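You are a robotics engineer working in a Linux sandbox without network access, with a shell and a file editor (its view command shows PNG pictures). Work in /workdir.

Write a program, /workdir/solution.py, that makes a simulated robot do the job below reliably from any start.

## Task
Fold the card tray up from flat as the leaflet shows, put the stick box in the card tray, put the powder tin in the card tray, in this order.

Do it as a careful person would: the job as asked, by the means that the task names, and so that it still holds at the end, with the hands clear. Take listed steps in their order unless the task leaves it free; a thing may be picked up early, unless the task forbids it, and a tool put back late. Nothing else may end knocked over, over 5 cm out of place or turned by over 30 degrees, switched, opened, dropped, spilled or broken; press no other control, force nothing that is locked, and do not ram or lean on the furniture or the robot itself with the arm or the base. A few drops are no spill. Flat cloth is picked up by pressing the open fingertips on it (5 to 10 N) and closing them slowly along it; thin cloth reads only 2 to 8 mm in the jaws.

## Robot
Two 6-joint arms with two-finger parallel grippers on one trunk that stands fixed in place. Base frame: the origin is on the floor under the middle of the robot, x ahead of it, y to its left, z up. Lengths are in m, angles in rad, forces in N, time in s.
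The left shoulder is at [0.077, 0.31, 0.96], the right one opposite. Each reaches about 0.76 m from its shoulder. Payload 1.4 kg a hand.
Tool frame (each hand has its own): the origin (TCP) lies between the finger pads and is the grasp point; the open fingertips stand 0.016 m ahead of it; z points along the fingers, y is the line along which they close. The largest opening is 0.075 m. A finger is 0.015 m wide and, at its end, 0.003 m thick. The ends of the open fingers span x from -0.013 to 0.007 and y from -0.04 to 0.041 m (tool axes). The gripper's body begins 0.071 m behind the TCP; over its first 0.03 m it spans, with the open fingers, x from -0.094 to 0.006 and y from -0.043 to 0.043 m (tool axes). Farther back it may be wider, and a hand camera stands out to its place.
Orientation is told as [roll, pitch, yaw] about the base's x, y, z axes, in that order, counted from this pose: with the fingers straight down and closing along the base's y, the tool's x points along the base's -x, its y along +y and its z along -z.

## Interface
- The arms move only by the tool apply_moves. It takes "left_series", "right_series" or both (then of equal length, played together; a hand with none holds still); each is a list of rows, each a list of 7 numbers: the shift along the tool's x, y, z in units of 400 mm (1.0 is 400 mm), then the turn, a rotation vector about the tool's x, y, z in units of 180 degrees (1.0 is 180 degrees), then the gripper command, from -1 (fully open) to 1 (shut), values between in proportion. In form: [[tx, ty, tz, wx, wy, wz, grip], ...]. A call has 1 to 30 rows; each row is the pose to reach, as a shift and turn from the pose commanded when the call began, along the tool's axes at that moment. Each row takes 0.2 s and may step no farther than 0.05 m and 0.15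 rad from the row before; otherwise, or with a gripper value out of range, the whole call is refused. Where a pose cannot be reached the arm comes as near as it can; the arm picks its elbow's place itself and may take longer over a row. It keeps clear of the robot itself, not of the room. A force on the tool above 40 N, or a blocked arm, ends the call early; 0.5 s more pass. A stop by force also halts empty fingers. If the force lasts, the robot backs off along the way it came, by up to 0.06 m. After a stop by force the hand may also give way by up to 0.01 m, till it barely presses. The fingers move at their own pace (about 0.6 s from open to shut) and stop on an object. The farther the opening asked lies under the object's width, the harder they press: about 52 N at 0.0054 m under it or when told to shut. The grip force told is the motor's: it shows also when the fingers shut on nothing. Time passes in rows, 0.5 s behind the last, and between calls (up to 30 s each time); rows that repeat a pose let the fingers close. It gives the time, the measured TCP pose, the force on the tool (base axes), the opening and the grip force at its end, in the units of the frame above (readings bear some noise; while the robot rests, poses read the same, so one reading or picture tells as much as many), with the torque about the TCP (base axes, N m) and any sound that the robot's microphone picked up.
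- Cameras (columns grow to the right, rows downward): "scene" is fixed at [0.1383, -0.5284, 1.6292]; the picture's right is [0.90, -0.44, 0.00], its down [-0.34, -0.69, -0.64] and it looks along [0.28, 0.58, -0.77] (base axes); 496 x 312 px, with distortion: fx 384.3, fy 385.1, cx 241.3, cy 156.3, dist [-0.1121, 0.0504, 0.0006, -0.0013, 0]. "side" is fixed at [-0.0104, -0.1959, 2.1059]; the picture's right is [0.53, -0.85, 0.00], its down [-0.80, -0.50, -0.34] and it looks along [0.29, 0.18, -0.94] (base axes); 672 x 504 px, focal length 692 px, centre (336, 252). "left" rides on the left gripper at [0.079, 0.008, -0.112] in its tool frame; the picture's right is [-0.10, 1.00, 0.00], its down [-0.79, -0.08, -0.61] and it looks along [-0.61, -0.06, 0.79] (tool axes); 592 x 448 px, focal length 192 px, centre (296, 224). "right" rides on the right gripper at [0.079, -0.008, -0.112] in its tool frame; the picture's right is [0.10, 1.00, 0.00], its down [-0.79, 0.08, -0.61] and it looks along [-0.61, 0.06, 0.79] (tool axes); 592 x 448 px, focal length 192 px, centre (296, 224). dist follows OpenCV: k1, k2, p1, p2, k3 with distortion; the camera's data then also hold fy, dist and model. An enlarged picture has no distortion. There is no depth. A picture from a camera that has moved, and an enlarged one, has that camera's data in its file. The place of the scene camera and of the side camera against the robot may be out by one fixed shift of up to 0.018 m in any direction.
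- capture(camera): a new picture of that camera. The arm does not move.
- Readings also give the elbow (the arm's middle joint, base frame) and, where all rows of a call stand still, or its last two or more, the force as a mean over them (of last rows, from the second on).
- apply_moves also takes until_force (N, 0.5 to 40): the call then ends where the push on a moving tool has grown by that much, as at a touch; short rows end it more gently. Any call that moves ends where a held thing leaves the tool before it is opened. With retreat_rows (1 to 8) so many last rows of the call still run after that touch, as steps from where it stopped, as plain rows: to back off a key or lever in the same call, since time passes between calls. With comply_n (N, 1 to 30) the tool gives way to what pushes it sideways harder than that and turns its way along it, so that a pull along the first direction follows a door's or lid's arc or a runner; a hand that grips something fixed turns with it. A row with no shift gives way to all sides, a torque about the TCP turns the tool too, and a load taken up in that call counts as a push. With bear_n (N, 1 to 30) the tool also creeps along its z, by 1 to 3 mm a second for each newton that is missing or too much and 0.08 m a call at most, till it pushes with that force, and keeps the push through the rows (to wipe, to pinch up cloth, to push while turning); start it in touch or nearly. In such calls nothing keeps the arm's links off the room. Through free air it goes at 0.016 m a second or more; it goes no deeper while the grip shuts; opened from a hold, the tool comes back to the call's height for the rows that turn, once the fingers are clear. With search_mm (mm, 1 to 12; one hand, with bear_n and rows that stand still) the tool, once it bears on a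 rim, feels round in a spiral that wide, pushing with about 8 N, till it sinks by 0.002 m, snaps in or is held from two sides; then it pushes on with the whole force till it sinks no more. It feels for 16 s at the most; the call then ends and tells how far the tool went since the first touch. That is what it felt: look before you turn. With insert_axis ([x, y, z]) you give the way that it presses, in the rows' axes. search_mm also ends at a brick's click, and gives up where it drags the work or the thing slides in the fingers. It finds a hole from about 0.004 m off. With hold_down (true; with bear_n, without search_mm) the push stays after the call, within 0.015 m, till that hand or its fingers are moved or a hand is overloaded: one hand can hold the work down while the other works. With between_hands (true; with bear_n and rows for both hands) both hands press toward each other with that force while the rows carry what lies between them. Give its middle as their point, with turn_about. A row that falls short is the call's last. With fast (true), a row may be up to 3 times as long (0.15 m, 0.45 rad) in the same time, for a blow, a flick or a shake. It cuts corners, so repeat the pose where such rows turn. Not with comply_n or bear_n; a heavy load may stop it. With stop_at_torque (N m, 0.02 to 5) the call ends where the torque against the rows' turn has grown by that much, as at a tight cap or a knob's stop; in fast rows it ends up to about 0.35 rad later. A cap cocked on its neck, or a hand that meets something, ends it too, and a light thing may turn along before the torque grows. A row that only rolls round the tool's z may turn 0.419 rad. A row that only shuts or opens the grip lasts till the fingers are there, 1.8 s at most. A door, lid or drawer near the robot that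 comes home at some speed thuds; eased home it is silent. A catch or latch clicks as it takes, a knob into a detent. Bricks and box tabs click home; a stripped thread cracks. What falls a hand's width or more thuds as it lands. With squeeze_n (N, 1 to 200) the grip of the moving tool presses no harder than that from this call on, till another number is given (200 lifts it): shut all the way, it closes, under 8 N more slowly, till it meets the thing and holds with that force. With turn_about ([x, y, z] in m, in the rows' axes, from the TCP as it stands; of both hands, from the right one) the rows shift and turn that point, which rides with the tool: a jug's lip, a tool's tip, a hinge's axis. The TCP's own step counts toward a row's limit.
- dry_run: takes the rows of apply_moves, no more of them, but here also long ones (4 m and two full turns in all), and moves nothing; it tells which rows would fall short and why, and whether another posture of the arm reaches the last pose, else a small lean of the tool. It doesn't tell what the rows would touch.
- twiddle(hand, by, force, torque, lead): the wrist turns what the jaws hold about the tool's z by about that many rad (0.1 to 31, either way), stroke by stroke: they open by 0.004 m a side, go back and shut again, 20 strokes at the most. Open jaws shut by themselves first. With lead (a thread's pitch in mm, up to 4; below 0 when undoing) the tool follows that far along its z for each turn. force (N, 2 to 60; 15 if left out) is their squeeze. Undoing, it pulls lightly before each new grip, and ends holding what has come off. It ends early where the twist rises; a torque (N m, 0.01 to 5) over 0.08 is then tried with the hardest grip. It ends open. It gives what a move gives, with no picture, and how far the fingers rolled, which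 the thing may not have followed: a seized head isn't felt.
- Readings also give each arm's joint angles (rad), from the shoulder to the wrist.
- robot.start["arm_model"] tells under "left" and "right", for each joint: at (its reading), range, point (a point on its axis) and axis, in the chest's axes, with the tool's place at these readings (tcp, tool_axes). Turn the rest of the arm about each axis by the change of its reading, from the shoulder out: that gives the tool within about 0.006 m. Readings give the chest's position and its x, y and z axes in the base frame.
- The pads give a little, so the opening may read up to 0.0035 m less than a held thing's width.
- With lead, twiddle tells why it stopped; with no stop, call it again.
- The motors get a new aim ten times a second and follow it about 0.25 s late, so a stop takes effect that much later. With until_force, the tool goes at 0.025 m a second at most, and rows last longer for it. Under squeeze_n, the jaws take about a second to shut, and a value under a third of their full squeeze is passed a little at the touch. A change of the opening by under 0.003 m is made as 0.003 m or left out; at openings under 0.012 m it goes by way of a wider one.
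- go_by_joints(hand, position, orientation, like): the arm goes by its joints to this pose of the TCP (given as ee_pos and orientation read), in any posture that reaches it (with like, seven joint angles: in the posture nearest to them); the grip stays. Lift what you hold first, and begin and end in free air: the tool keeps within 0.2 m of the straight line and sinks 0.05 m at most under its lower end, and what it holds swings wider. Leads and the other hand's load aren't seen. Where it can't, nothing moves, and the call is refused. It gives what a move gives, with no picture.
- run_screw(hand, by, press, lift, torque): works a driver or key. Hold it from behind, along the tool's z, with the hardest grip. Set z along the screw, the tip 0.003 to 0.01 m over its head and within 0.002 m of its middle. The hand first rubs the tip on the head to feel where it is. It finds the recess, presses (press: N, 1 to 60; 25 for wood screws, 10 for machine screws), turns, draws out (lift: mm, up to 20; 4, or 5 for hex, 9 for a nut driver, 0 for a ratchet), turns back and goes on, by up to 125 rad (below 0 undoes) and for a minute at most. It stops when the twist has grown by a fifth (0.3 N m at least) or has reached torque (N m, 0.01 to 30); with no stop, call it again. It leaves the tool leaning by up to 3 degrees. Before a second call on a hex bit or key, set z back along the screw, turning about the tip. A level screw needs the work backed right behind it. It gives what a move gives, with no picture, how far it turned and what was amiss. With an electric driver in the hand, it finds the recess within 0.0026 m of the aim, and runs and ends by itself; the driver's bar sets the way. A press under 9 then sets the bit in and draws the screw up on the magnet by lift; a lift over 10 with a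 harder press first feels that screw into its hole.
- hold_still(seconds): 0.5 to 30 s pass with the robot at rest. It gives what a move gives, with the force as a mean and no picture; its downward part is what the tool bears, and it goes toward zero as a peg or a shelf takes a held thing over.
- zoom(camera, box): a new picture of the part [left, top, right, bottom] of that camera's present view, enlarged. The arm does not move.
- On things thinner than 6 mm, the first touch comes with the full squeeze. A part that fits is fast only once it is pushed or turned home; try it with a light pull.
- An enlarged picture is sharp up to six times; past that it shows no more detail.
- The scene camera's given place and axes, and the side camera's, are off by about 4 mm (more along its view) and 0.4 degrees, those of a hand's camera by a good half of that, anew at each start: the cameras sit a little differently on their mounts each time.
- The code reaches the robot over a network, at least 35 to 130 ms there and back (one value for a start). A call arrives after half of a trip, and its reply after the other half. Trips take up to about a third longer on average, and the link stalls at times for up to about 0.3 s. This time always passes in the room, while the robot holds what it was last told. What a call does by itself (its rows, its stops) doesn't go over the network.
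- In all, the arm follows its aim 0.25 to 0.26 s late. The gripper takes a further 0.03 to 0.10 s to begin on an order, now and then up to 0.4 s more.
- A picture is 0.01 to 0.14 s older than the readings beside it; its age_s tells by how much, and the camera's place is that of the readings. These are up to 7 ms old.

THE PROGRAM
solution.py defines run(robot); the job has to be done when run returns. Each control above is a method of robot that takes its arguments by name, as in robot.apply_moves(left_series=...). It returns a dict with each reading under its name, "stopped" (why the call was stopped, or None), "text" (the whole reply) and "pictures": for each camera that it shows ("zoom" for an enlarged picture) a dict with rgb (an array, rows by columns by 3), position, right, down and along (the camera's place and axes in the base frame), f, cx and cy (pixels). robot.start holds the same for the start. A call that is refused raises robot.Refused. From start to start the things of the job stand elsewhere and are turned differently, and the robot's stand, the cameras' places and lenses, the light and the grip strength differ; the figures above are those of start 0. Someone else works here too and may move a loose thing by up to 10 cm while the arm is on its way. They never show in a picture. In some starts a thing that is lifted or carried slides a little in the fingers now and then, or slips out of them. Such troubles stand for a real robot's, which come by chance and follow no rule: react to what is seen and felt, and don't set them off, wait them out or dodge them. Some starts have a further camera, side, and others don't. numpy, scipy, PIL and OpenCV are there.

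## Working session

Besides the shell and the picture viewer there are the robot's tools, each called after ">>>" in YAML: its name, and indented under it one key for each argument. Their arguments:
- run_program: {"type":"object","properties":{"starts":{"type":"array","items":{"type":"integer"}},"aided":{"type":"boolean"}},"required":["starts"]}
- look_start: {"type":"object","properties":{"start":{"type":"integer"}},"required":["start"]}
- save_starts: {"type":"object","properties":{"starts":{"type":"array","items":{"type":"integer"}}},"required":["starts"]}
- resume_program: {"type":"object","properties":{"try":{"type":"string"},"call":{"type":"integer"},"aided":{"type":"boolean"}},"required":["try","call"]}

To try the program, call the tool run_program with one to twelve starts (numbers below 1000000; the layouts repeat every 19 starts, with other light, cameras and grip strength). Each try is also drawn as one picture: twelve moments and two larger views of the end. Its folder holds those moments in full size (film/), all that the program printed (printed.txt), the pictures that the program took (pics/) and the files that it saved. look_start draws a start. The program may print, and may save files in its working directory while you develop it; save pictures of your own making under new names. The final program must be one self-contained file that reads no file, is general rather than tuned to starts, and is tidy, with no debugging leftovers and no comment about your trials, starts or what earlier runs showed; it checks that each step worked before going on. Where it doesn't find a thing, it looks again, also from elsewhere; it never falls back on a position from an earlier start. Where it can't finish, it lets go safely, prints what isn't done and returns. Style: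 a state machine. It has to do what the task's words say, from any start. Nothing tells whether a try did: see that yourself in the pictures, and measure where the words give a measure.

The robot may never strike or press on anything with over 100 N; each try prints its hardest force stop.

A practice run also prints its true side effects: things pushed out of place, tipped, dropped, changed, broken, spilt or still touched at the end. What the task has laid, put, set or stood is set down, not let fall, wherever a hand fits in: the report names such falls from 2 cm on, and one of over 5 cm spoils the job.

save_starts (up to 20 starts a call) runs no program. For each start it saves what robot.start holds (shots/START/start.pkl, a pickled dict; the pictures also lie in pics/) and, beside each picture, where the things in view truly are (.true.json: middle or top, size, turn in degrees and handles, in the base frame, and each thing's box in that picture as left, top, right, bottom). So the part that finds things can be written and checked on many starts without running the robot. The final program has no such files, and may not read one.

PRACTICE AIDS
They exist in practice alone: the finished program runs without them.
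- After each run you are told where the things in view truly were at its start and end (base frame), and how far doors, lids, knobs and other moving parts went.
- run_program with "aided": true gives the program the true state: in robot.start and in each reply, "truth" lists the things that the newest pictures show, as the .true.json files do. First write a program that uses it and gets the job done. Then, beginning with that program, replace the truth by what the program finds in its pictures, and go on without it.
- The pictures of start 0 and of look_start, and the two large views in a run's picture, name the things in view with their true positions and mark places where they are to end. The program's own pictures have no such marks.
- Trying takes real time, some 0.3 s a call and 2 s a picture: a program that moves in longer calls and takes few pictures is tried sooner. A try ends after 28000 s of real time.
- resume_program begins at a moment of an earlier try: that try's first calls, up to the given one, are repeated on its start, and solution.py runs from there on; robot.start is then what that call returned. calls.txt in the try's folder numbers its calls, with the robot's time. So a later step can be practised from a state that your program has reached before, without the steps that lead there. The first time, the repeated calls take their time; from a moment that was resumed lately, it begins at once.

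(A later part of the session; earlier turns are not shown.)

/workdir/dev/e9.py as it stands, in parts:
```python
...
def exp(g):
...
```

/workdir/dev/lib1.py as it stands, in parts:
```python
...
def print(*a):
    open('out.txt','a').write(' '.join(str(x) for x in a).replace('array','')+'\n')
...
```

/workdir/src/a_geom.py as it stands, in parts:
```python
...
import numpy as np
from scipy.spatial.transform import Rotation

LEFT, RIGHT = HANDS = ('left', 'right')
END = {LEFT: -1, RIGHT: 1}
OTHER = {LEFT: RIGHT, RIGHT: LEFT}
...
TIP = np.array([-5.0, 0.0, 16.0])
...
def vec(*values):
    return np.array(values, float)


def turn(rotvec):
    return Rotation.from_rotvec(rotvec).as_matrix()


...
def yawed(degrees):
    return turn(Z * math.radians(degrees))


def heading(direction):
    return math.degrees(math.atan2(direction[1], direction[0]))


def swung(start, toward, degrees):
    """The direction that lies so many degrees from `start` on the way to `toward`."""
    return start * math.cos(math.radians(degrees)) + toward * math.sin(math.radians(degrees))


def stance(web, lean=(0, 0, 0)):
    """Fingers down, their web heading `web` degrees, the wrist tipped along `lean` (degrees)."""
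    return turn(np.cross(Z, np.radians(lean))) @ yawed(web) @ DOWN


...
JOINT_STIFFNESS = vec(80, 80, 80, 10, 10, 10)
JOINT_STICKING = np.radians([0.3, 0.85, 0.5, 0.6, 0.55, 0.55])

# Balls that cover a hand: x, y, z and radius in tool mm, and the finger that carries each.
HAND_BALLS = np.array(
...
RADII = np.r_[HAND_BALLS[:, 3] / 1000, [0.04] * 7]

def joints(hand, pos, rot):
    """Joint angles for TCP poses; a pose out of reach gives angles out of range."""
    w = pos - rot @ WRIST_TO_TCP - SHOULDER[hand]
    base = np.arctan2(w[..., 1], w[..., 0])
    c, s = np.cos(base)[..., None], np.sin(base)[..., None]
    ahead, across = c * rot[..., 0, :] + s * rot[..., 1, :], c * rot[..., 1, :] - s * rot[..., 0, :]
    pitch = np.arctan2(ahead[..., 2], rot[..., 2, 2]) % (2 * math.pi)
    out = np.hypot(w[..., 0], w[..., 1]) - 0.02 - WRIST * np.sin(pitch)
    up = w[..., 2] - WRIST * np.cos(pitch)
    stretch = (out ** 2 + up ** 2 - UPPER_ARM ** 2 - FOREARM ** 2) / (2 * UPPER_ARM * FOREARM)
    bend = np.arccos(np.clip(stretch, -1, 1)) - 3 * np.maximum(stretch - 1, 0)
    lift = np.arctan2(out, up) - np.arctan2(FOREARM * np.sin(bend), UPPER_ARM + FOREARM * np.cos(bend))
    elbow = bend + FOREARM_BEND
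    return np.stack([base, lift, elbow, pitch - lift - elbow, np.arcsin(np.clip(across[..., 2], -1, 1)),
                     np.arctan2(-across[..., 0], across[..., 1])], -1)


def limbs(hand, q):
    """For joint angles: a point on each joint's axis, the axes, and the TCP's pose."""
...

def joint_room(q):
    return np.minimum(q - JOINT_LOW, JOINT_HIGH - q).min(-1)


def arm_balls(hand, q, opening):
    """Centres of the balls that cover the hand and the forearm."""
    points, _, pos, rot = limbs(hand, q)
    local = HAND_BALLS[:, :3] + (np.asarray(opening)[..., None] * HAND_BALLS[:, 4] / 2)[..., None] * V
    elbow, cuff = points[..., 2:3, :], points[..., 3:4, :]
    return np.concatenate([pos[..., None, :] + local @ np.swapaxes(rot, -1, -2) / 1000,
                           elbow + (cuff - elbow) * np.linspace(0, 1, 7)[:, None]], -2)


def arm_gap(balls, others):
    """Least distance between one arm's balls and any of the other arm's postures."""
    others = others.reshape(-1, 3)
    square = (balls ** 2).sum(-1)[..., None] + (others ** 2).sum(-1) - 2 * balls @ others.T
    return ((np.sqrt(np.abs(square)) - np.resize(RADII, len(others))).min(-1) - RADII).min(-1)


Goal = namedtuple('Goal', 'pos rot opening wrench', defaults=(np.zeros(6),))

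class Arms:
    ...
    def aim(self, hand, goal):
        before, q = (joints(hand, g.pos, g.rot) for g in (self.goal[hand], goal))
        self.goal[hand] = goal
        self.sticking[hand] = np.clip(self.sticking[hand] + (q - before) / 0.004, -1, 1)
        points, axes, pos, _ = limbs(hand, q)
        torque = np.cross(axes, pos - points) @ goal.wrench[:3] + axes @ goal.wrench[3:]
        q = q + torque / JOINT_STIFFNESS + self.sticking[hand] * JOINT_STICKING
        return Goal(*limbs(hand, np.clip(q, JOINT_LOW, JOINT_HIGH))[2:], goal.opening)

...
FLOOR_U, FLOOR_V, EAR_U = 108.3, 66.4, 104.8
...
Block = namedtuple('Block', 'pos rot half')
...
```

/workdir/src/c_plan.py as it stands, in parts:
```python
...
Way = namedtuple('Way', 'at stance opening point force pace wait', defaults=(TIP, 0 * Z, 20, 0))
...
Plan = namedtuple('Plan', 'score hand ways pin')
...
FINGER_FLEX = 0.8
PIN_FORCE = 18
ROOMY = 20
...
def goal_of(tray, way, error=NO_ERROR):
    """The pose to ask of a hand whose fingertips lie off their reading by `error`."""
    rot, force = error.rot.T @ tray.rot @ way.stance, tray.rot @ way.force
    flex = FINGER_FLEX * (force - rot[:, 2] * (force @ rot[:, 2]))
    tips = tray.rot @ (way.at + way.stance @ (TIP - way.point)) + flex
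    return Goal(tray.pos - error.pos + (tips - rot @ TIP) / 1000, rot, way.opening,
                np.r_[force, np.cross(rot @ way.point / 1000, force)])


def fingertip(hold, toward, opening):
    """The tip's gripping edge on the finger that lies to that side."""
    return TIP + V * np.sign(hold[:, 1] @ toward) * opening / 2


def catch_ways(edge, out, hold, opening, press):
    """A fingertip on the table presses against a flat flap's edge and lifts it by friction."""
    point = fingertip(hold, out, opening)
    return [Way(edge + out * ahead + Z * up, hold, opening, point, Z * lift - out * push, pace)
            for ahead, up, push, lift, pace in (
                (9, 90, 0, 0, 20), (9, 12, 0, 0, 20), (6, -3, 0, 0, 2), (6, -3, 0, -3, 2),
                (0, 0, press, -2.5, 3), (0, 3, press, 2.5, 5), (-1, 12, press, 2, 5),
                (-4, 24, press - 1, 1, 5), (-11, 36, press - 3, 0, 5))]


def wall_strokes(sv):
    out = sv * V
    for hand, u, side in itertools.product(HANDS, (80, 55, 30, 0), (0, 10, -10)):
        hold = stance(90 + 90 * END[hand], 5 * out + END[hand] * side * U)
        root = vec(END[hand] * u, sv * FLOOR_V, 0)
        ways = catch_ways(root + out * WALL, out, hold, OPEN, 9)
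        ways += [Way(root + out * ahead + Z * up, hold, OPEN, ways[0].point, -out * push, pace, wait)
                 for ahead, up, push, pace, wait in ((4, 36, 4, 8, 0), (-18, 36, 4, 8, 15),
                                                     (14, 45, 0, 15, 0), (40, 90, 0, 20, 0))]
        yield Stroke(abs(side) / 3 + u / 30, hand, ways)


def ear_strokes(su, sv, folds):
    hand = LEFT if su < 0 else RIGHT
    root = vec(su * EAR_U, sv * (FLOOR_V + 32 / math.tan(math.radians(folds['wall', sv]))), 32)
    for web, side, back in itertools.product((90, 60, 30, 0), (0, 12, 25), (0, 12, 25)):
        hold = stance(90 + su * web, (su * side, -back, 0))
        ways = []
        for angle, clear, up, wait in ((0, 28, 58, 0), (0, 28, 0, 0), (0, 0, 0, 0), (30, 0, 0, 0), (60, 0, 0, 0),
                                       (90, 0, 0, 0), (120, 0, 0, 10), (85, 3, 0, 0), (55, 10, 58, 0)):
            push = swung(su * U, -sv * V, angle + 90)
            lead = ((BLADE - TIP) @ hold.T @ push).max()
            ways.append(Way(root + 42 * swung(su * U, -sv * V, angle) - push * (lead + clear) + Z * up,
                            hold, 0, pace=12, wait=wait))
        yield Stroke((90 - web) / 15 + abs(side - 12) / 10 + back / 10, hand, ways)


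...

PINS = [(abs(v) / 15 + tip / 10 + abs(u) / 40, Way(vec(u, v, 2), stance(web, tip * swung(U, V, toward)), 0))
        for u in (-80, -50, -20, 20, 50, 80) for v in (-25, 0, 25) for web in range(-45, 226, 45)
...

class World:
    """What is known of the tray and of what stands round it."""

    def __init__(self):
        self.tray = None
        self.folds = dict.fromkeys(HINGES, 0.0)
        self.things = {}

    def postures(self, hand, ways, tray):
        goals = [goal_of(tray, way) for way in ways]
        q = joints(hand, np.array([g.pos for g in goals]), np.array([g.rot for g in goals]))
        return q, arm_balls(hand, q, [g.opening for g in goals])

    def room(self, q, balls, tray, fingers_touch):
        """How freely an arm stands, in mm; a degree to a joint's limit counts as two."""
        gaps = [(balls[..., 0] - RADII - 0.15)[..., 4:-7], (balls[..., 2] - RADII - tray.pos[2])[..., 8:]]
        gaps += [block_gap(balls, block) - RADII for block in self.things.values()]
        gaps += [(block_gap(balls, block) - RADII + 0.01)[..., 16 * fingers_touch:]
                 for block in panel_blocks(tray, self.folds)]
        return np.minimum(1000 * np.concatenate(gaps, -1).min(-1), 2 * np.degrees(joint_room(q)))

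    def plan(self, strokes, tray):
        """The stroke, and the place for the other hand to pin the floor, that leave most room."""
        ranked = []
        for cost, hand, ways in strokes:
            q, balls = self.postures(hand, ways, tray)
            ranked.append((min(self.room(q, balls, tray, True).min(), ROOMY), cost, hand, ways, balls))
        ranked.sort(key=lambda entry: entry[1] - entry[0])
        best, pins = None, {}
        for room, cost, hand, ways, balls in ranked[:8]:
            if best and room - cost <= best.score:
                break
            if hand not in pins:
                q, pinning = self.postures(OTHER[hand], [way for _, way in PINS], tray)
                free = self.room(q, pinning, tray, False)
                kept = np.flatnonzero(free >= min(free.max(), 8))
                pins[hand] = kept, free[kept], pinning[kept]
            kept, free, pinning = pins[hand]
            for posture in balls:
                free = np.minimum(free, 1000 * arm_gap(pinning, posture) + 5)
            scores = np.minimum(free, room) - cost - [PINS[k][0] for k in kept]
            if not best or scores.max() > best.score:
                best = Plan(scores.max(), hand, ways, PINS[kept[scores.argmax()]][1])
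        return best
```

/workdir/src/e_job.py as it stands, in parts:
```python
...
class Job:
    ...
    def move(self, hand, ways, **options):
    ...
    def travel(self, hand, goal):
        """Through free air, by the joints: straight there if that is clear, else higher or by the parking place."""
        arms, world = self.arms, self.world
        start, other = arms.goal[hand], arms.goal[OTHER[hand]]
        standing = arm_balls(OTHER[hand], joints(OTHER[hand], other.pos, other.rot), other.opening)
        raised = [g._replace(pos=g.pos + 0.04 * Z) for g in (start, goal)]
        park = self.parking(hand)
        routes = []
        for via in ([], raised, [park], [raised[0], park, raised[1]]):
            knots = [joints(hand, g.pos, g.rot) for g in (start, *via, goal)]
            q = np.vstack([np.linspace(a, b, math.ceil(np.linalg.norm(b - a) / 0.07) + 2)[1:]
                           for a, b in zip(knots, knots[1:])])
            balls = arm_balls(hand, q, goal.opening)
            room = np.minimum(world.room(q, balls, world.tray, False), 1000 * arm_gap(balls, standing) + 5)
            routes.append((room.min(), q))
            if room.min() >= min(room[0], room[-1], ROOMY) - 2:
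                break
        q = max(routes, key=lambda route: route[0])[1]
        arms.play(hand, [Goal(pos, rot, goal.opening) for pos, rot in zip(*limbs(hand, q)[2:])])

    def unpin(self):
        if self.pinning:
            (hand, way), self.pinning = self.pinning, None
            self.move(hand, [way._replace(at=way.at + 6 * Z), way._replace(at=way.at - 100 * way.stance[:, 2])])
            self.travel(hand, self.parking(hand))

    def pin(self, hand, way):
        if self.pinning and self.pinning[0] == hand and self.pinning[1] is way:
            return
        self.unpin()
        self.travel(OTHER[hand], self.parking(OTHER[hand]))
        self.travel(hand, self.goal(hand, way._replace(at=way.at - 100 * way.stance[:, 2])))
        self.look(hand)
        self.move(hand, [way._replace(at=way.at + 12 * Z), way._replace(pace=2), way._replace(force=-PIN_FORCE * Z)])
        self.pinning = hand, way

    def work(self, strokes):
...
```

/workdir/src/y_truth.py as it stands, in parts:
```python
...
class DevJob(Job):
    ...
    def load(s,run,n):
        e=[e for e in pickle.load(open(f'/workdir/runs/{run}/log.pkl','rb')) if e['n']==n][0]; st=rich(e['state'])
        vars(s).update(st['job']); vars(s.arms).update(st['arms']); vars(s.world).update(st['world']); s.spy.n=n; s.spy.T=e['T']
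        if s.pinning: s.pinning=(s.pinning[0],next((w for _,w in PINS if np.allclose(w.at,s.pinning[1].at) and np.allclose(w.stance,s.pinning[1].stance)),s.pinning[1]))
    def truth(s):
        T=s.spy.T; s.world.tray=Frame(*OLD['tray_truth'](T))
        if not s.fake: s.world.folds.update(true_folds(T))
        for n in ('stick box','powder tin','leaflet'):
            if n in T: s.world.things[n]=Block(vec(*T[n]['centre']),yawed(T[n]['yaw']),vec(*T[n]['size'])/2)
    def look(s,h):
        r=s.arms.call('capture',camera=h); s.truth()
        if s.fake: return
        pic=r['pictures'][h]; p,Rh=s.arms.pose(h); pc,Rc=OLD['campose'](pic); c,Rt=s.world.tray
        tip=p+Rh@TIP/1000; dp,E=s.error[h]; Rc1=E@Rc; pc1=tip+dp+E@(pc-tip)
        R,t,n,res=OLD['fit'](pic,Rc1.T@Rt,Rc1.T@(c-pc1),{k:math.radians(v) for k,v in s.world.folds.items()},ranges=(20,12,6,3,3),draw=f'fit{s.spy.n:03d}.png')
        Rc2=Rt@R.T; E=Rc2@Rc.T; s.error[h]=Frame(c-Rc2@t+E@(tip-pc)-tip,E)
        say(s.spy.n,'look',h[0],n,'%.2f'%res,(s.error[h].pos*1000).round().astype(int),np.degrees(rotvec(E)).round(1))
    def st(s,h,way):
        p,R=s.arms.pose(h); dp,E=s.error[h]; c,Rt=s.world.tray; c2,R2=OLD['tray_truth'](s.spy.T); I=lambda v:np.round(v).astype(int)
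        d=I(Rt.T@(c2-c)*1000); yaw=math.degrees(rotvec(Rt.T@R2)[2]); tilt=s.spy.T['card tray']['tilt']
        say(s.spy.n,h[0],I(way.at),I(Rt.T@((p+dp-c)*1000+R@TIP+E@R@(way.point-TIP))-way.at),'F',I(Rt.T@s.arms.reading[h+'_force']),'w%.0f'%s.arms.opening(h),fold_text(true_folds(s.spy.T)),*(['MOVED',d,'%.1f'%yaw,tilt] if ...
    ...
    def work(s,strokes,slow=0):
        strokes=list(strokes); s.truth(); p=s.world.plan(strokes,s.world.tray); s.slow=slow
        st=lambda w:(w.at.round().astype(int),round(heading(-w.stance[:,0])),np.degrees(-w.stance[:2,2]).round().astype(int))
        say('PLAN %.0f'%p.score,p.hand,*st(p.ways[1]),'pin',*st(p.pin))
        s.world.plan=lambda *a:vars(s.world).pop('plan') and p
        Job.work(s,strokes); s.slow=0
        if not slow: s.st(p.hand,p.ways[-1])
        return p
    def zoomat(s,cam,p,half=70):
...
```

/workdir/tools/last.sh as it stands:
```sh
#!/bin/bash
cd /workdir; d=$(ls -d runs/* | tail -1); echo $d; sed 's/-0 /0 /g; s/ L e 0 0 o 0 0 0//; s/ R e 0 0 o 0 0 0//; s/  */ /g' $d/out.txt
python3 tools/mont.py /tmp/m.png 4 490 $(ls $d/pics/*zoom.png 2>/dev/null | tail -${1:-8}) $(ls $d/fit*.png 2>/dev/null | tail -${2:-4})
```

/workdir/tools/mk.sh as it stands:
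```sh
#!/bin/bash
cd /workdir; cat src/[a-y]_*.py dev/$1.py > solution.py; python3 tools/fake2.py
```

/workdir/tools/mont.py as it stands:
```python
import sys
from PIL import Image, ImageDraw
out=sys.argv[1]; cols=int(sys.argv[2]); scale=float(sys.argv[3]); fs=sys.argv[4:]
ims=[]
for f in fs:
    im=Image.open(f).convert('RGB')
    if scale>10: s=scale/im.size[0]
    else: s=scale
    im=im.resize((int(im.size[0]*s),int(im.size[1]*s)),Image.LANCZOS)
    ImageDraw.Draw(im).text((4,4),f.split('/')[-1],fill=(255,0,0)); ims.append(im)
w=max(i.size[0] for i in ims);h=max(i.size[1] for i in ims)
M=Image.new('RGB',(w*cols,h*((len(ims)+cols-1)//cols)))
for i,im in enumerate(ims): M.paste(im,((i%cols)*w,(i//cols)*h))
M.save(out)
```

```bash
cd /workdir && cat > /tmp/d.py <<'E'
import pickle,re,collections
exec(open('/workdir/src/a_geom.py').read())
D=pickle.load(open('/workdir/runs/026_start4/dry.pkl','rb'))
C=collections.Counter(); S=[]
for m,P,r in D:
    t=r['text']; o=OTHER[m]
    C[re.sub(r'[-\d.]+|left|right','',t)[:70]]+=1
    k=re.match(m+r' hand would fall short: row 2 \(row 2: the arm would meet the other arm; short by ([\d.]+) m and ([\d.]+)',t)
    if k and float(k[2])<.01 and o not in t:
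        p=P[m][0]-V*END[m]*float(k[1]); qa=joints(m,p,P[m][1]); qb=joints(o,*P[o][:2]); a=arm_balls(m,qa,P[m][2]); b=arm_balls(o,qb,P[o][2])
        G=np.linalg.norm(a[:,None]-b,axis=2)-RADII[:,None]-RADII; i,j=np.unravel_index(G.argmin(),G.shape); S.append((G.min()*1000,i,j,P[m][2],P[o][2],m,qa,qb,float(k[1])))
print(C); g=np.array([s[0] for s in S]); print(len(g),np.percentile(g,[0,5,25,50,75,95,100]).round())
for s in sorted(S,key=lambda s:-s[0])[:25]: print(round(s[0]),*s[1:5],end=' | ')
print(sorted(s[-1] for s in S)[100:130])
pickle.dump(S,open('/tmp/S.pkl','wb'))
E
python3 /tmp/d.py
```

```text
Counter({' hand would fall short: row  (row : the arm would meet the other arm; ': 376, 'every row is in reach': 22, " hand would fall short: row ,  (row : the arm would meet the robot's b": 2})
375 [-46. -26.  -9.   5.  23.  46.  69.]
69 16 19 0 75 | 64 22 19 0 0 | 63 23 23 75 0 | 60 18 18 0 0 | 56 21 22 0 75 | 55 16 17 0 75 | 51 29 31 0 75 | 51 15 18 0 75 | 50 19 14 0 75 | 49 22 19 0 0 | 48 14 19 0 75 | 48 19 18 0 0 | 47 14 18 75 75 | 46 23 24 0 0 | 46 14 14 0 0 | 46 18 19 75 0 | 46 19 8 75 75 | 46 20 15 75 75 | 46 19 22 0 0 | 45 17 13 0 75 | 45 19 19 0 0 | 45 19 14 75 0 | 44 13 16 75 0 | 43 21 14 0 75 | 42 18 18 75 0 | [0.077, 0.079, 0.079, 0.079, 0.081, 0.081, 0.081, 0.082, 0.083, 0.083, 0.083, 0.083, 0.084, 0.085, 0.085, 0.085, 0.085, 0.085, 0.086, 0.086, 0.086, 0.086, 0.088, 0.089, 0.089, 0.089, 0.089, 0.09, 0.091, 0.091]
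```

```bash
cd /workdir && cat > /tmp/d2.py <<'E'
import pickle
exec(open('/workdir/src/a_geom.py').read())
from scipy.optimize import least_squares
np.set_printoptions(suppress=True,linewidth=150)
S=pickle.load(open('/tmp/S.pkl','rb'))
Q={h:np.array([s[6] if s[5]==h else s[7] for s in S]) for h in HANDS}; W={h:np.array([s[3] if s[5]==h else s[4] for s in S],float) for h in HANDS}
K={h:limbs(h,Q[h]) for h in HANDS}
# type: f finger pair, s symmetric pair, c single(mirrored by hand), a forearm (along, up), w wrist link
B0=[('f',-5,4,5,10),('f',-12,8,-25,18),('f',-35,8,-55,25),('f',-70,8,-68,20),('s',-15,35,-92,22),('s',-75,35,-92,22),('s',-45,55,-100,22),('c',-44.5,0,-125,38),('c',-44.5,0,-170,45),('c',88,8,-122,30),('c',30,0,-130,18),('a',1,0,0,45),('a',.75,0,0,40),('a',.5,0,0,40),('a',.25,0,0,40),('w',70,0,-40,40)]
def balls(x,h):
    pts,ax,pos,rot=K[h]; out=[];r=[]
    for (t,*_),b in zip(B0,x.reshape(-1,4)):
        if t in 'fs':
            for s in (1,-1): out.append(pos*1000+rot@(b[:3]*[1,s,1])+(rot[:,:,1]*W[h][:,None]*s/2 if t=='f' else 0)); r.append(b[3])
        elif t=='c': out.append(pos*1000+rot@(b[:3]*[1,-END[h],1])); r.append(b[3])
        else:
            i=2 if t=='a' else 3; d=pts[:,i+1]-pts[:,i]; e=d/np.linalg.norm(d,axis=1)[:,None]
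            out.append(pts[:,i]*1000+(d*1000*b[0] if t=='a' else e*b[0])+ax[:,1]*b[1]+np.cross(ax[:,1],e)*b[2]); r.append(b[3])
    return np.stack(out,1),np.array(r)
x0=np.array([b[1:] for b in B0],float).ravel(); sc=np.array([[200 if b[0]=='a' else 1,1,1,1] for b in B0]).ravel()
def gap(x,T):
    a,r=balls(x,LEFT); b,_=balls(x,RIGHT); G=(np.linalg.norm(a[:,:,None]-b[:,None],axis=3)-r[:,None]-r).reshape(len(a),-1)
    w=np.exp(-(G-G.min(1)[:,None])/T); return (G*w).sum(1)/w.sum(1)
x=x0
for T in (8,3,.5):
    x=least_squares(lambda x:np.r_[gap(x,T),(x-x0)*sc*.25],x,loss='soft_l1',f_scale=6,max_nfev=30,x_scale=1/sc).x; print(np.percentile(gap(x,.01),[0,5,25,50,75,95,100]).round(1))
for b,v in zip(B0,x.reshape(-1,4)): print(b,v.round(1))
E
python3 /tmp/d2.py
```

```text
[-20.3 -15.5 -10.5  -7.5  -4.6   0.8  19.2]
[-13.9  -8.9  -3.4  -1.    1.4   6.1  15. ]
[-12.4  -7.5  -2.4   0.    2.5   6.7  15.1]
('f', -5, 4, 5, 10) [-2.7  8.6 15.4  4.4]
('f', -12, 8, -25, 18) [-30.6  17.2 -11.7   7. ]
('f', -35, 8, -55, 25) [-47.8  -2.6 -50.4   8.3]
('f', -70, 8, -68, 20) [-89.8  26.2 -58.8   4.6]
('s', -15, 35, -92, 22) [ -10.5   24.7 -106.6    6.8]
('s', -75, 35, -92, 22) [-97.8  43.1 -77.4   8.4]
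('s', -45, 55, -100, 22) [-37.2  71.6 -80.5   8.8]
('c', -44.5, 0, -125, 38) [ -44.3    9.1 -151.    33.5]
('c', -44.5, 0, -170, 45) [ -45.1   -0.9 -166.9   31.5]
('c', 88, 8, -122, 30) [  82.9    1.3 -129.5   10.6]
('c', 30, 0, -130, 18) [  31.2   11.8 -124.7   16.3]
('a', 1, 0, 0, 45) [ 1.1  0.2 -2.6 43.5]
('a', 0.75, 0, 0, 40) [  0.9   4.  -17.7  51.7]
('a', 0.5, 0, 0, 40) [ 0.5 -0.   0.  40. ]
('a', 0.25, 0, 0, 40) [ 0.3  5.6  0.2 45.3]
('w', 70, 0, -40, 40) [ 68.2  -1.4 -72.8  32.8]
```

```bash
cd /workdir && python3 -c "
import cv2
a=cv2.imread('runs/025_start16/film.png'); print(a.shape)
h=a.shape[0]
cv2.imwrite('/tmp/m.png',a[int(h*0.58):])
" && sed -i "s/('s',-45,55,-100,22),/('s',-45,45,-90,12),('r',-37,70,-80,10),('r',-55,70,-80,10),/; s/if t in 'fs':/if t in 'fsr':/; s/\*s\/2 if t=='f' else 0)/*s\/2*dict(f=1,s=0,r=-1)[t])/; s/('w',70,0,-40,40)/('w',70,0,-70,33),('w',70,0,-30,33),('w',20,0,-40,30)/" /tmp/d2.py && python3 /tmp/d2.py
```

```text
(1000, 1280, 3)
[-19.4 -14.9 -12.3  -9.4  -6.7  -2.7   5.6]
[-12.2  -6.4  -3.6  -1.5   0.6   4.2  11.4]
[-11.2  -5.   -2.   -0.3   1.8   5.4  12.2]
('f', -5, 4, 5, 10) [-8.4  4.2 23.1  7.5]
('f', -12, 8, -25, 18) [-11.   28.2 -34.1   6.3]
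('f', -35, 8, -55, 25) [-47.2   2.6 -48.2   7.9]
('f', -70, 8, -68, 20) [-95.3  25.2 -62.2   5.4]
('s', -15, 35, -92, 22) [ -5.7  27.  -97.9   5.8]
('s', -75, 35, -92, 22) [-89.6  41.3 -95.3   5.7]
('s', -45, 45, -90, 12) [-48.7  44.1 -92.9   6.3]
('r', -37, 70, -80, 10) [-18.8  78.3 -72.7   3. ]
('r', -55, 70, -80, 10) [-86.8  70.5 -62.4   8.4]
('c', -44.5, 0, -125, 38) [ -47.8   16.2 -120.3   15.3]
('c', -44.5, 0, -170, 45) [ -40.3    0.5 -153.8   25.3]
('c', 88, 8, -122, 30) [  82.1   -0.4 -131.9   12.8]
('c', 30, 0, -130, 18) [  24.7    2.2 -139.4    2.1]
('a', 1, 0, 0, 45) [ 1.1  0.3 -5.2 43.2]
('a', 0.75, 0, 0, 40) [ 0.7 -1.  -3.5 39.8]
('a', 0.5, 0, 0, 40) [ 0.5  0.1 -0.4 39.5]
('a', 0.25, 0, 0, 40) [ 0.2  3.4 -0.5 39.9]
('w', 70, 0, -70, 33) [ 74.1   0.2 -82.7  24.9]
('w', 70, 0, -30, 33) [ 89.5  -2.5 -44.   21.5]
('w', 20, 0, -40, 30) [ 50.6  -1.  -81.7  27.4]
```

View /tmp/m.png

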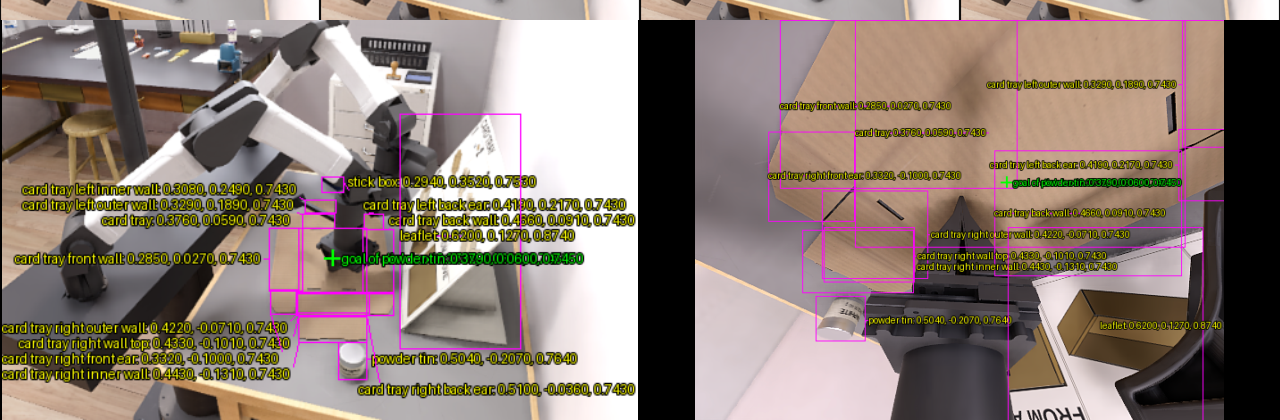

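```bash
cd /workdir && python3 - <<'E'
s=open('src/a_geom.py').read()
a=s.index('# Balls that cover a hand'); b=s.index('def joints(')
s=s[:a]+'''# Balls that cover a hand: x, y, z and radius in tool mm, and which way each slides as it opens.
FINGER_BALLS = [(x, side * y, z, r, side) for x, y, z, r in (
    (-5, 2, 10, 6), (-10, 4, -8, 11), (-8, 8, -32, 12), (-28, 8, -32, 12),
    (-8, 15, -58, 14), (-50, 12, -56, 14), (-86, 18, -64, 13)) for side in (1, -1)]
HAND_BALLS = np.array(
    FINGER_BALLS
    + [(x, side * 71, -70, 11, -side) for x in (-19, -52, -85) for side in (1, -1)]
    + [(x, side * 32, -90, 17, 0) for x in (-14, -47, -80) for side in (1, -1)]
    + [(-44.5, 0, -120, 31, 0), (-44.5, 0, -160, 31, 0), (84, 0, -128, 20, 0), (35, 0, -135, 12, 0)], float)
RADII = np.r_[HAND_BALLS[:, 3], 30, 28, 28, 40, 40, 40, 40, 44] / 1000


'''+s[b:]
a=s.index('    points, _, pos, rot = limbs(hand, q)\n    local'); b=s.index('def arm_gap')
s=s[:a]+'''    points, axes, pos, rot = limbs(hand, q)
    local = HAND_BALLS[:, :3] + (np.asarray(opening)[..., None] * HAND_BALLS[:, 4] / 2)[..., None] * V
    elbow, cuff, wrist = (points[..., k:k + 1, :] for k in (2, 3, 4))
    motor = cuff + (wrist - cuff) * vec([1.1], [1.05], [0.7]) + axes[..., 4:5, :] * vec([0.044], [0.081], [0.081])
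    return np.concatenate([pos[..., None, :] + local @ np.swapaxes(rot, -1, -2) / 1000, motor,
                           elbow + (cuff - elbow) * np.linspace(0.2, 1.08, 5)[:, None]], -2)


'''+s[b:]
open('src/a_geom.py','w').write(s)
s=open('src/c_plan.py').read()
s=s.replace("[..., 4:-7]","[..., 4:len(HAND_BALLS)]").replace("16 * fingers_touch","len(FINGER_BALLS) * fingers_touch").replace("arm_gap(pinning, posture) + 5","arm_gap(pinning, posture) - 10")
open('src/c_plan.py','w').write(s)
s=open('src/e_job.py').read()
s=s.replace("arm_gap(balls, standing) + 5","arm_gap(balls, standing) - 10")
open('src/e_job.py','w').write(s)
s=open('src/y_truth.py').read()
s=s.replace("""vec(*T[n]['size'])/2)
""","""vec(*T[n]['size'])/2)
        if 'leaflet' in T:
            b=s.world.things['leaflet']; R=b.rot if b.rot[0,1]>0 else b.rot@yawed(180); s.world.things['leaflet']=Block(b.pos,R@turn(-U*math.atan2(b.half[1],b.half[2])),vec(.21,.003,.164))
""")
open('src/y_truth.py','w').write(s)
E
sed -i '/^for s in sorted/,$d' /tmp/d.py; python3 /tmp/d.py | tail -1; tools/mk.sh e8
```

```text
375 [-32. -22. -16.  -9.  -4.   1.  11.]
PLAN 14 left [-80 134  12] 0 [0 5] pin [80  0  2] 45 [ 10 -10]
PLAN 13 right [  80 -134   12] 180 [ 0 -5] pin [-80   0   2] 135 [-19 -19]
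PLAN 18 right [ 147 -118   32] 180 [12  0] pin [-80   0   2] 90 [0 0]
PLAN 16 right [147 124  32] -179 [ 12 -12] pin [-80   0   2] 90 [0 0]
PLAN -11 left [-147 -118   32] 0 [0 0] pin [80  0  2] 45 [0 0]
PLAN 17 left [-147  118   32] 0 [-24   0] pin [80  0  2] 180 [0 0]
PLAN 7 right [239   0  12] 90 [  5 -29] pin [-80   0   2] 90 [0 0]
PLAN -1 right [213   0  70] 90 [0 0] pin [-50   0   2] 135 [0 0]
PLAN 11 left [-239    0   12] 90 [-5  0] pin [50  0  2] 45 [0 0]
PLAN -1 left [-213    0   70] 90 [0 0] pin [50  0  2] 45 [0 0]
calls 139 rows 1288 7.5 s
```

```bash
cd /workdir && sed -i 's/arm_gap(pinning, posture) - 10/arm_gap(pinning, posture)/' src/c_plan.py && sed -i 's/arm_gap(balls, standing) - 10/arm_gap(balls, standing)/' src/e_job.py && tools/mk.sh e8 >/dev/null
```

```text
(no output)
```

>>> run_program:
  starts: [16]
  aided: true

```text
start 16: the program ran to its end; ended at 49 s after 14 calls; force stops 0; side effects: card tray is still touched; picture: runs/027_start16/film.png
truly, at the start (base frame, m): card tray middle [0.376, 0.059, 0.743], turned -70.0 degrees; stick box middle [0.294, 0.352, 0.753], turned 146.0 degrees; card tray inside top [0.379, 0.06, 0.745], turned -70.0 degrees; powder tin middle [0.504, -0.207, 0.764], turned -92.0 degrees; card tray left outer wall middle [0.329, 0.189, 0.743], turned to 0.0 degrees (shut 90.0, open 0.0); card tray left wall top middle [0.319, 0.219, 0.743], turned to 0.0 degrees (shut 90.0, open 0.0); card tray left inner wall middle [0.308, 0.249, 0.743], turned to 0.0 degrees (shut 90.0, open 0.0); card tray left back ear middle [0.419, 0.217, 0.743], turned to 0.0 degrees (shut 90.0, open 0.0); card tray left front ear middle [0.242, 0.154, 0.743], turned to 0.0 degrees (shut 90.0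, open 0.0); card tray back wall middle [0.466, 0.091, 0.743], turned to 0.0 degrees (shut 90.0, open 0.0); card tray front wall middle [0.285, 0.027, 0.743], turned to 0.0 degrees (shut 90.0, open 0.0); leaflet middle [0.62, 0.127, 0.874], turned -80.0 degrees; card tray right outer wall middle [0.422, -0.071, 0.743], turned to 0.0 degrees (shut 90.0, open 0.0); card tray right back ear middle [0.51, -0.036, 0.743], turned to 0.0 degrees (shut 90.0, open 0.0); card tray right front ear middle [0.332, -0.1, 0.743], turned to 0.0 degrees (shut 90.0, open 0.0); card tray right wall top middle [0.433, -0.101, 0.743], turned to 0.0 degrees (shut 90.0, open 0.0)
truly, at the end (base frame, m): card tray middle [0.357, 0.05, 0.743], turned -60.0 degrees; stick box middle [0.294, 0.352, 0.753], turned 146.0 degrees; card tray inside top [0.36, 0.052, 0.745], turned -60.0 degrees; powder tin middle [0.504, -0.207, 0.764], turned -92.0 degrees; card tray right outer wall middle [0.426, -0.069, 0.743], turned to 0.0 degrees (shut 90.0, open 0.0); card tray right wall top middle [0.442, -0.097, 0.743], turned to -0.0 degrees (shut 90.0, open 0.0); card tray right front ear middle [0.343, -0.114, 0.743], turned to 0.0 degrees (shut 90.0, open 0.0); card tray right back ear middle [0.506, -0.019, 0.743], turned to 0.1 degrees (shut 90.0, open 0.0); card tray left back ear middle [0.37, 0.214, 0.743], turned to 0.0 degrees (shut 90.0, open 0.0); card tray front wall middle [0.274, 0.002, 0.743], turned to 0.0 degrees (shut 90.0, open 0.0); card tray back wall middle [0.439, 0.098, 0.743], turned to 0.0 degrees (shut 90.0, open 0.0); card tray right inner wall middle [0.458, -0.125, 0.743], turned to -0.0 degrees (shut 90.0, open 0.0); card tray left outer wall middle [0.287, 0.169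, 0.743], turned to 0.0 degrees (shut 90.0, open 0.0); card tray left wall top middle [0.271, 0.197, 0.743], turned to -0.0 degrees (shut 90.0, open 0.0); card tray left inner wall middle [0.255, 0.224, 0.743], turned to -0.0 degrees (shut 90.0, open 0.0); leaflet middle [0.62, 0.127, 0.874], turned -80.0 degrees
truly, parts that move: card tray left outer wall turns from 90 (shut) to 0 (open) degrees: 0 at the start, 0 to 0 on the way, 0 at the end; card tray left wall top turns from 90 (shut) to 0 (open) degrees: 0 at the start, 0 to 0 on the way, -0 at the end; card tray left inner wall turns from 90 (shut) to 0 (open) degrees: 0 at the start, 0 to 0 on the way, -0 at the end; card tray left back ear turns from 90 (shut) to 0 (open) degrees: 0 at the start, 0 to 0 on the way, 0 at the end; card tray left front ear turns from 90 (shut) to 0 (open) degrees: 0 at the start, 0 to 0 on the way, 0 at the end; card tray back wall turns from 90 (shut) to 0 (open) degrees: 0 at the start, 0 to 0 on the way, 0 at the end; card tray front wall turns from 90 (shut) to 0 (open) degrees: 0 at the start, 0 to 0 on the way, 0 at the end; card tray right outer wall turns from 90 (shut) to 0 (open) degrees: 0 at the start, 0 to 0 on the way, 0 at the end
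```

```bash
cd /workdir && tools/last.sh 2 6
```

```text
runs/027_start16
PLAN 14 left [-80 134 12] 0 [0 5] pin [80 0 2] 45 [ 10 -10]
3 look r 146 0.10 [-2 -5 6] [ 1.4 0.6 -0.1]
6 look l 177 0.09 [ 0 -1 2] [-0.6 -1.6 0.2]
8 look l 127 0.14 [ 0 -2 2] [-0.6 -1.4 -0. ]
9 l [-80 114 36] [-13 -55 -7] F [ 0 2 -1] w75 W 0 0 MOVED [ 2 -21 0] 10.4 0
10 l [-80 70 36] [ -6 -35 -5] F [ 3 3 -1] w75 W 0 0 MOVED [ 2 -21 0] 10.4 0
12 l [-80 48 36] [ -7 -34 -4] F [ 3 2 -2] w75 W 0 0 MOVED [ 2 -21 0] 10.4 0
13 l [-80 80 45] [-1 -1 -2] F [-5 -5 1] w75 W 0 0 MOVED [ 2 -21 0] 10.4 0
14 l [-80 106 90] [-2 -1 -4] F [-2 -3 -2] w75 W 0 0 MOVED [ 2 -21 0] 10.4 0
```

```bash
cd /workdir && python3 - <<'E'
s=open('src/a_geom.py').read()
s=s.replace('''def heading(direction):''','''def apply(matrices, vectors):
    return (matrices @ vectors[..., None])[..., 0]


def heading(direction):''')
s=s.replace('''def joint_room(q):''','''def strained(hand, q, wrench):
    """The angles to ask of the soft joints so that they stand at q while the tool gives that wrench."""
    points, axes, pos, _ = limbs(hand, q)
    torque = apply(np.cross(axes, pos[..., None, :] - points), wrench[..., :3]) + apply(axes, wrench[..., 3:])
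    return q + torque / JOINT_STIFFNESS


def joint_room(q):''')
s=s.replace('''        points, axes, pos, _ = limbs(hand, q)
        torque = np.cross(axes, pos - points) @ goal.wrench[:3] + axes @ goal.wrench[3:]
        q = q + torque / JOINT_STIFFNESS + self.sticking[hand] * JOINT_STICKING
''','''        q = strained(hand, q, goal.wrench) + self.sticking[hand] * JOINT_STICKING
''')
open('src/a_geom.py','w').write(s)
s=open('src/c_plan.py').read()
a=s.index('    rot, force = error.rot.T'); b=s.index('def fingertip')
s=s[:a]+'''    rot, force = error.rot.T @ tray.rot @ way.stance, way.force @ tray.rot.T
    flex = FINGER_FLEX * (force - rot[..., 2] * (force * rot[..., 2]).sum(-1, keepdims=True))
    tips = (way.at + apply(way.stance, TIP - way.point)) @ tray.rot.T + flex
    return Goal(tray.pos - error.pos + (tips - rot @ TIP) / 1000, rot, way.opening,
                np.concatenate([force, np.cross(apply(rot, way.point) / 1000, force)], -1))


def stacked(ways):
    return Way(*map(np.array, zip(*ways)))


'''+s[b:]
a=s.index('PINS = ['); b=s.index('class World')
s=s[:a]+'''def pin_ways():
    leans = [0 * U] + [tip * swung(U, V, toward) for tip in (14, 28, 40) for toward in range(-210, 31, 30)]
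    for web, lean, opening in itertools.product(range(-30, 211, 30), leans, (0, 40)):
        hold = stance(web, lean)
        if opening == 0 or abs(hold[2, 1]) > 0.3:
            point = fingertip(hold, -Z, opening)
            for u, v in itertools.product((-80, -50, -20, 0, 20, 50, 80), (-25, 0, 25)):
                yield Way(vec(u, v, 2), hold, opening, point, -PIN_FORCE * Z)


PINS = stacked(list(pin_ways()))
PIN_COSTS = np.degrees(np.arccos(-PINS.stance[:, 2, 2])) / 8 + np.abs(PINS.at) @ vec(1 / 40, 1 / 15, 0)


def hardest_push(ways):
    return max(ways, key=lambda way: np.linalg.norm(way.force[:2]))


def pin_grip(ways):
    """For each pin, in hundredths, how much of the tray's friction on the table the stroke leaves."""
    push = hardest_push(ways)
    spread = np.hypot(FLOOR_U, FLOOR_V) - (PINS.at[:, 0] / 13) ** 2
    twist = np.cross(push.at - PINS.at, push.force)[:, 2] / spread
    return 100 - 100 * np.hypot(twist, np.linalg.norm(push.force[:2]) / 3) / (CARD_FRICTION * PIN_FORCE)


'''+s[b:]
a=s.index('    def postures('); b=s.index('    def room(')
s=s[:a]+'''    def postures(self, hand, ways, tray, fingers_touch):
        """The room that the arm has at each way, and its balls there, as it stands and as it is aimed."""
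        goal = goal_of(tray, ways)
        q = joints(hand, goal.pos, goal.rot)
        q = np.stack([q, strained(hand, q, goal.wrench)])
        balls = arm_balls(hand, q, goal.opening)
        return np.minimum(self.room(q[0], balls[0], tray, fingers_touch), 2 * np.degrees(joint_room(q[1]))), balls

'''+s[b:]
a=s.index('        ranked = []')
s=s[:a]+'''        ranked = []
        for cost, hand, ways in strokes:
            room, balls = self.postures(hand, stacked(ways), tray, True)
            ranked.append((min(room.min(), ROOMY), cost, hand, ways, balls))
        ranked.sort(key=lambda entry: entry[1] - entry[0])
        best, pins = Plan(-math.inf, None, None, None), {}
        for room, cost, hand, ways, balls in ranked[:12]:
            if hand not in pins and room - cost > best.score:
                pins[hand] = self.postures(OTHER[hand], PINS, tray, False)
            if room - cost > best.score:
                free, pinning = pins[hand]
                free = np.minimum(np.minimum(free, room), pin_grip(ways) / 2)
                order = np.argsort(PIN_COSTS - free)
                for some in np.array_split(order, len(order) // 40)[:40]:
                    if free[some[0]] - PIN_COSTS[some[0]] - cost <= best.score:
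                        break
                    scores = np.minimum(free[some], 1000 * arm_gap(pinning[1, some], balls)) - PIN_COSTS[some] - cost
                    if scores.max() > best.score:
                        pin = Way(*(field[some[scores.argmax()]] for field in PINS))
                        brace = -hardest_push(ways).force * vec(2, 2, 0) / 3
                        best = Plan(scores.max(), hand, ways, pin._replace(force=pin.force + brace))
        return best


'''
s=s.replace("PIN_FORCE = 18","PIN_FORCE = 24\nCARD_FRICTION = 0.45").replace("(80, 55, 30, 0), (0, 10, -10)","(80, 55, 30), (0, 10, 20)").replace("abs(side) / 3 + u / 30","side / 5")
s=s.replace("""                            hold, 0, pace=12, wait=wait))""","""                            hold, 0, force=push * (angle > 0 and not clear), pace=12, wait=wait))""")
open('src/c_plan.py','w').write(s)
s=open('src/e_job.py').read()
s=s.replace("self.pinning[1] is way:","all(map(np.allclose, self.pinning[1][:4], way[:4])):\n            self.move(hand, [way])")
s=s.replace("""        self.travel(hand, self.goal(hand, way._replace(at=way.at - 100 * way.stance[:, 2])))
        self.look(hand)
        self.move(hand, [way._replace(at=way.at + 12 * Z), way._replace(pace=2), way._replace(force=-PIN_FORCE * Z)])
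""","""        light = way._replace(force=0 * Z)
        self.travel(hand, self.goal(hand, light._replace(at=way.at + 80 * Z)))
        self.look(hand)
        self.move(hand, [light._replace(at=way.at + 12 * Z), light._replace(pace=2), way])
""").replace("""            self.move(hand, [way._replace(at=way.at + 6 * Z), way._replace(at=way.at - 100 * way.stance[:, 2])])""","""            self.move(hand, [way._replace(at=way.at + up * Z, force=0 * Z) for up in (3, 80)])""")
open('src/e_job.py','w').write(s)
s=open('src/y_truth.py').read()
s=''.join(l for l in s.splitlines(True) if 'for _,w in PINS' not in l).replace("'pin',*st(p.pin))","'pin',*st(p.pin),p.pin.opening)")
open('src/y_truth.py','w').write(s)
s=open('src/a_geom.py').read()
a=s.index('    others = others.reshape(-1, 3)'); b=s.index('Goal = namedtuple')
s=s[:a]+'''    others = others.reshape(-1, 3)
    apart = cdist(balls.reshape(-1, 3), others) - np.resize(RADII, len(others))
    return (apart.min(-1).reshape(balls.shape[:-1]) - RADII).min(-1)


'''+s[b:]
s=s.replace("from scipy.spatial.transform","from scipy.spatial.distance import cdist\nfrom scipy.spatial.transform")
open('src/a_geom.py','w').write(s)
E
tools/mk.sh e8
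```

```text
PLAN 18 left [-80 134  12] 0 [0 5] pin [0 0 2] 31 [14  0] 0
PLAN 16 right [  80 -134   12] 180 [ 0 -5] pin [0 0 2] 120 [-23 -13] 0
PLAN 19 right [ 147 -118   32] 180 [12  0] pin [-50   0   2] 120 [0 0] 0
PLAN 17 right [147 124  32] -179 [ 12 -12] pin [0 0 2] 149 [-14   0] 0
PLAN -10 left [-147 -118   32] 0 [0 0] pin [20  0  2] 30 [0 0] 0
PLAN 20 left [-147  118   32] 0 [-12   0] pin [20  0  2] 30 [0 0] 0
PLAN 7 right [239   0  12] 90 [  5 -29] pin [-50   0   2] 90 [0 0] 0
PLAN -1 right [213   0  70] 90 [0 0] pin [-50   0   2] 120 [0 0] 0
PLAN 17 left [-239    0   12] 90 [ -5 -10] pin [20  0  2] 30 [0 0] 0
PLAN -0 left [-213    0   70] 90 [0 0] pin [20  0  2] 30 [0 0] 0
calls 145 rows 1389 4.1 s<string>:382: RuntimeWarning: invalid value encountered in arccos
```

```bash
cd /workdir && sed -i 's/np.degrees(np.arccos(-PINS.stance\[:, 2, 2\])) \/ 8/8 * np.linalg.norm(PINS.stance[:, :2, 2], axis=1)/' src/c_plan.py && tools/mk.sh e8 | head -3
```

```text
PLAN 18 left [-80 134  12] 0 [0 5] pin [0 0 2] 31 [14  0] 0
PLAN 16 right [  80 -134   12] 180 [ 0 -5] pin [0 0 2] 120 [-23 -13] 0
PLAN 19 right [ 147 -118   32] 180 [12  0] pin [-50   0   2] 90 [0 0] 0Exception ignored on flushing sys.stdout:
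BrokenPipeError: [Errno 32] Broken pipe
```

>>> run_program:
  starts: [16]
  aided: true

```text
start 16: the program ran to its end; ended at 49 s after 15 calls; force stops 0; side effects: card tray is still touched; picture: runs/028_start16/film.png
truly, at the start (base frame, m): card tray middle [0.376, 0.059, 0.743], turned -70.0 degrees; stick box middle [0.294, 0.352, 0.753], turned 146.0 degrees; card tray inside top [0.379, 0.06, 0.745], turned -70.0 degrees; powder tin middle [0.504, -0.207, 0.764], turned -92.0 degrees; card tray left outer wall middle [0.329, 0.189, 0.743], turned to 0.0 degrees (shut 90.0, open 0.0); card tray left wall top middle [0.319, 0.219, 0.743], turned to 0.0 degrees (shut 90.0, open 0.0); card tray left inner wall middle [0.308, 0.249, 0.743], turned to 0.0 degrees (shut 90.0, open 0.0); card tray left back ear middle [0.419, 0.217, 0.743], turned to 0.0 degrees (shut 90.0, open 0.0); card tray left front ear middle [0.242, 0.154, 0.743], turned to 0.0 degrees (shut 90.0, open 0.0); card tray back wall middle [0.466, 0.091, 0.743], turned to 0.0 degrees (shut 90.0, open 0.0); card tray front wall middle [0.285, 0.027, 0.743], turned to 0.0 degrees (shut 90.0, open 0.0); leaflet middle [0.62, 0.127, 0.874], turned -80.0 degrees; card tray right outer wall middle [0.422, -0.071, 0.743], turned to 0.0 degrees (shut 90.0, open 0.0); card tray right back ear middle [0.51, -0.036, 0.743], turned to 0.0 degrees (shut 90.0, open 0.0); card tray right front ear middle [0.332, -0.1, 0.743], turned to 0.0 degrees (shut 90.0, open 0.0); card tray right wall top middle [0.433, -0.101, 0.743], turned to 0.0 degrees (shut 90.0, open 0.0)
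truly, at the end (base frame, m): card tray middle [0.377, 0.059, 0.743], turned -70.0 degrees; stick box middle [0.294, 0.352, 0.753], turned 146.0 degrees; card tray inside top [0.381, 0.06, 0.745], turned -70.0 degrees; powder tin middle [0.504, -0.207, 0.764], turned -92.0 degrees; card tray back wall middle [0.467, 0.091, 0.744], turned to 1.1 degrees (shut 90.0, open 0.0); card tray front wall middle [0.287, 0.027, 0.743], turned to 0.0 degrees (shut 90.0, open 0.0); card tray left back ear middle [0.42, 0.217, 0.744], turned to 0.0 degrees (shut 90.0, open 0.0); card tray left outer wall middle [0.331, 0.188, 0.743], turned to 0.0 degrees (shut 90.0, open 0.0); card tray right outer wall middle [0.423, -0.071, 0.743], turned to 0.1 degrees (shut 90.0, open 0.0); card tray left wall top middle [0.32, 0.219, 0.743], turned to -0.0 degrees (shut 90.0, open 0.0); card tray right back ear middle [0.511, -0.037, 0.744], turned to 0.0 degrees (shut 90.0, open 0.0); card tray right front ear middle [0.333, -0.1, 0.743], turned to 0.0 degrees (shut 90.0, open 0.0); card tray left front ear middle [0.243, 0.154, 0.743], turned to 0.0 degrees (shut 90.0, open 0.0); card tray right wall top middle [0.434, -0.101, 0.743], turned to 0.0 degrees (shut 90.0, open 0.0); card tray left inner wall middle [0.309, 0.249, 0.743], turned to -0.0 degrees (shut 90.0, open 0.0); card tray right inner wall middle [0.445, -0.131, 0.743], turned to -0.0 degrees (shut 90.0, open 0.0)
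truly, parts that move: card tray left outer wall turns from 90 (shut) to 0 (open) degrees: 0 at the start, 0 to 0 on the way, 0 at the end; card tray left wall top turns from 90 (shut) to 0 (open) degrees: 0 at the start, 0 to 0 on the way, -0 at the end; card tray left inner wall turns from 90 (shut) to 0 (open) degrees: 0 at the start, 0 to 0 on the way, -0 at the end; card tray left back ear turns from 90 (shut) to 0 (open) degrees: 0 at the start, 0 to 0 on the way, 0 at the end; card tray left front ear turns from 90 (shut) to 0 (open) degrees: 0 at the start, 0 to 0 on the way, 0 at the end; card tray back wall turns from 90 (shut) to 0 (open) degrees: 0 at the start, 0 to 1.2 on the way, 1.1 at the end; card tray front wall turns from 90 (shut) to 0 (open) degrees: 0 at the start, 0 to 0 on the way, 0 at the end; card tray right outer wall turns from 90 (shut) to 0 (open) degrees: 0 at the start, 0 to 0.1 on the way, 0.1 at the end
```

```bash
cd /workdir && tools/last.sh 2 6
```

```text
runs/028_start16
PLAN 18 left [-80 134 12] 0 [0 5] pin [0 0 2] 31 [14 0] 0
4 look r 149 0.08 [ 0 -6 4] [ 1.2 0.8 -0.4]
7 look l 165 0.14 [-1 -2 2] [-0.6 -1.5 0.2]
9 look l 119 0.11 [-1 -3 1] [-0.6 -1.4 -0.1]
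10 l [-80 114 36] [-10 -47 -6] F [ 5 5 -3] w75 W 0 1
11 l [-80 70 36] [-10 -27 -4] F [ 2 5 -3] w75 W 0 1
13 l [-80 48 36] [ -7 -32 -5] F [ 3 3 -1] w75 W 0 1
14 l [-80 80 45] [-5 -5 -1] F [-3 -3 2] w75 W 0 1
15 l [-80 106 90] [-2 0 -2] F [-1 -2 -2] w75 W 0 1
```

```bash
cd /workdir && python3 - <<'E'
s=open('src/c_plan.py').read()
s=s.replace("""(6, -3, 0, 0, 2), (6, -3, 0, -3, 2),
                (0, 0, press, -2.5, 3), (0, 3, press, 2.5, 5), (-1, 12, press, 2, 5),""","""(5, -2, 0, 0, 2), (5, -2, 0, -6, 2),
                (0, -2, press, -6, 2), (0, 2, press, 2, 0.4), (-1, 12, press, 2, 3),""")
open('src/c_plan.py','w').write(s)
E
cat > dev/e8.py <<'E'
STATE=('028_start16',5); START=16
def exp(g):
    f=g.world.folds
    for sv in (1,-1):
        for slow in (9,4):
            g.work(wall_strokes(sv),slow)
            if g.fake: f['wall',sv]=65
            g.truth()
            if f['wall',sv]>40: break
        else: return
    for su in (1,-1):
        for sv in (-1,1):
            g.work(ear_strokes(su,sv,f),5)
            if g.fake: f['ear',su,sv]=60
    g.zoomat('side',(0,0,20),110); g.zoomat('scene',(0,0,20),80)
E
tools/mk.sh e8 >/dev/null
```

```text
(no output)
```

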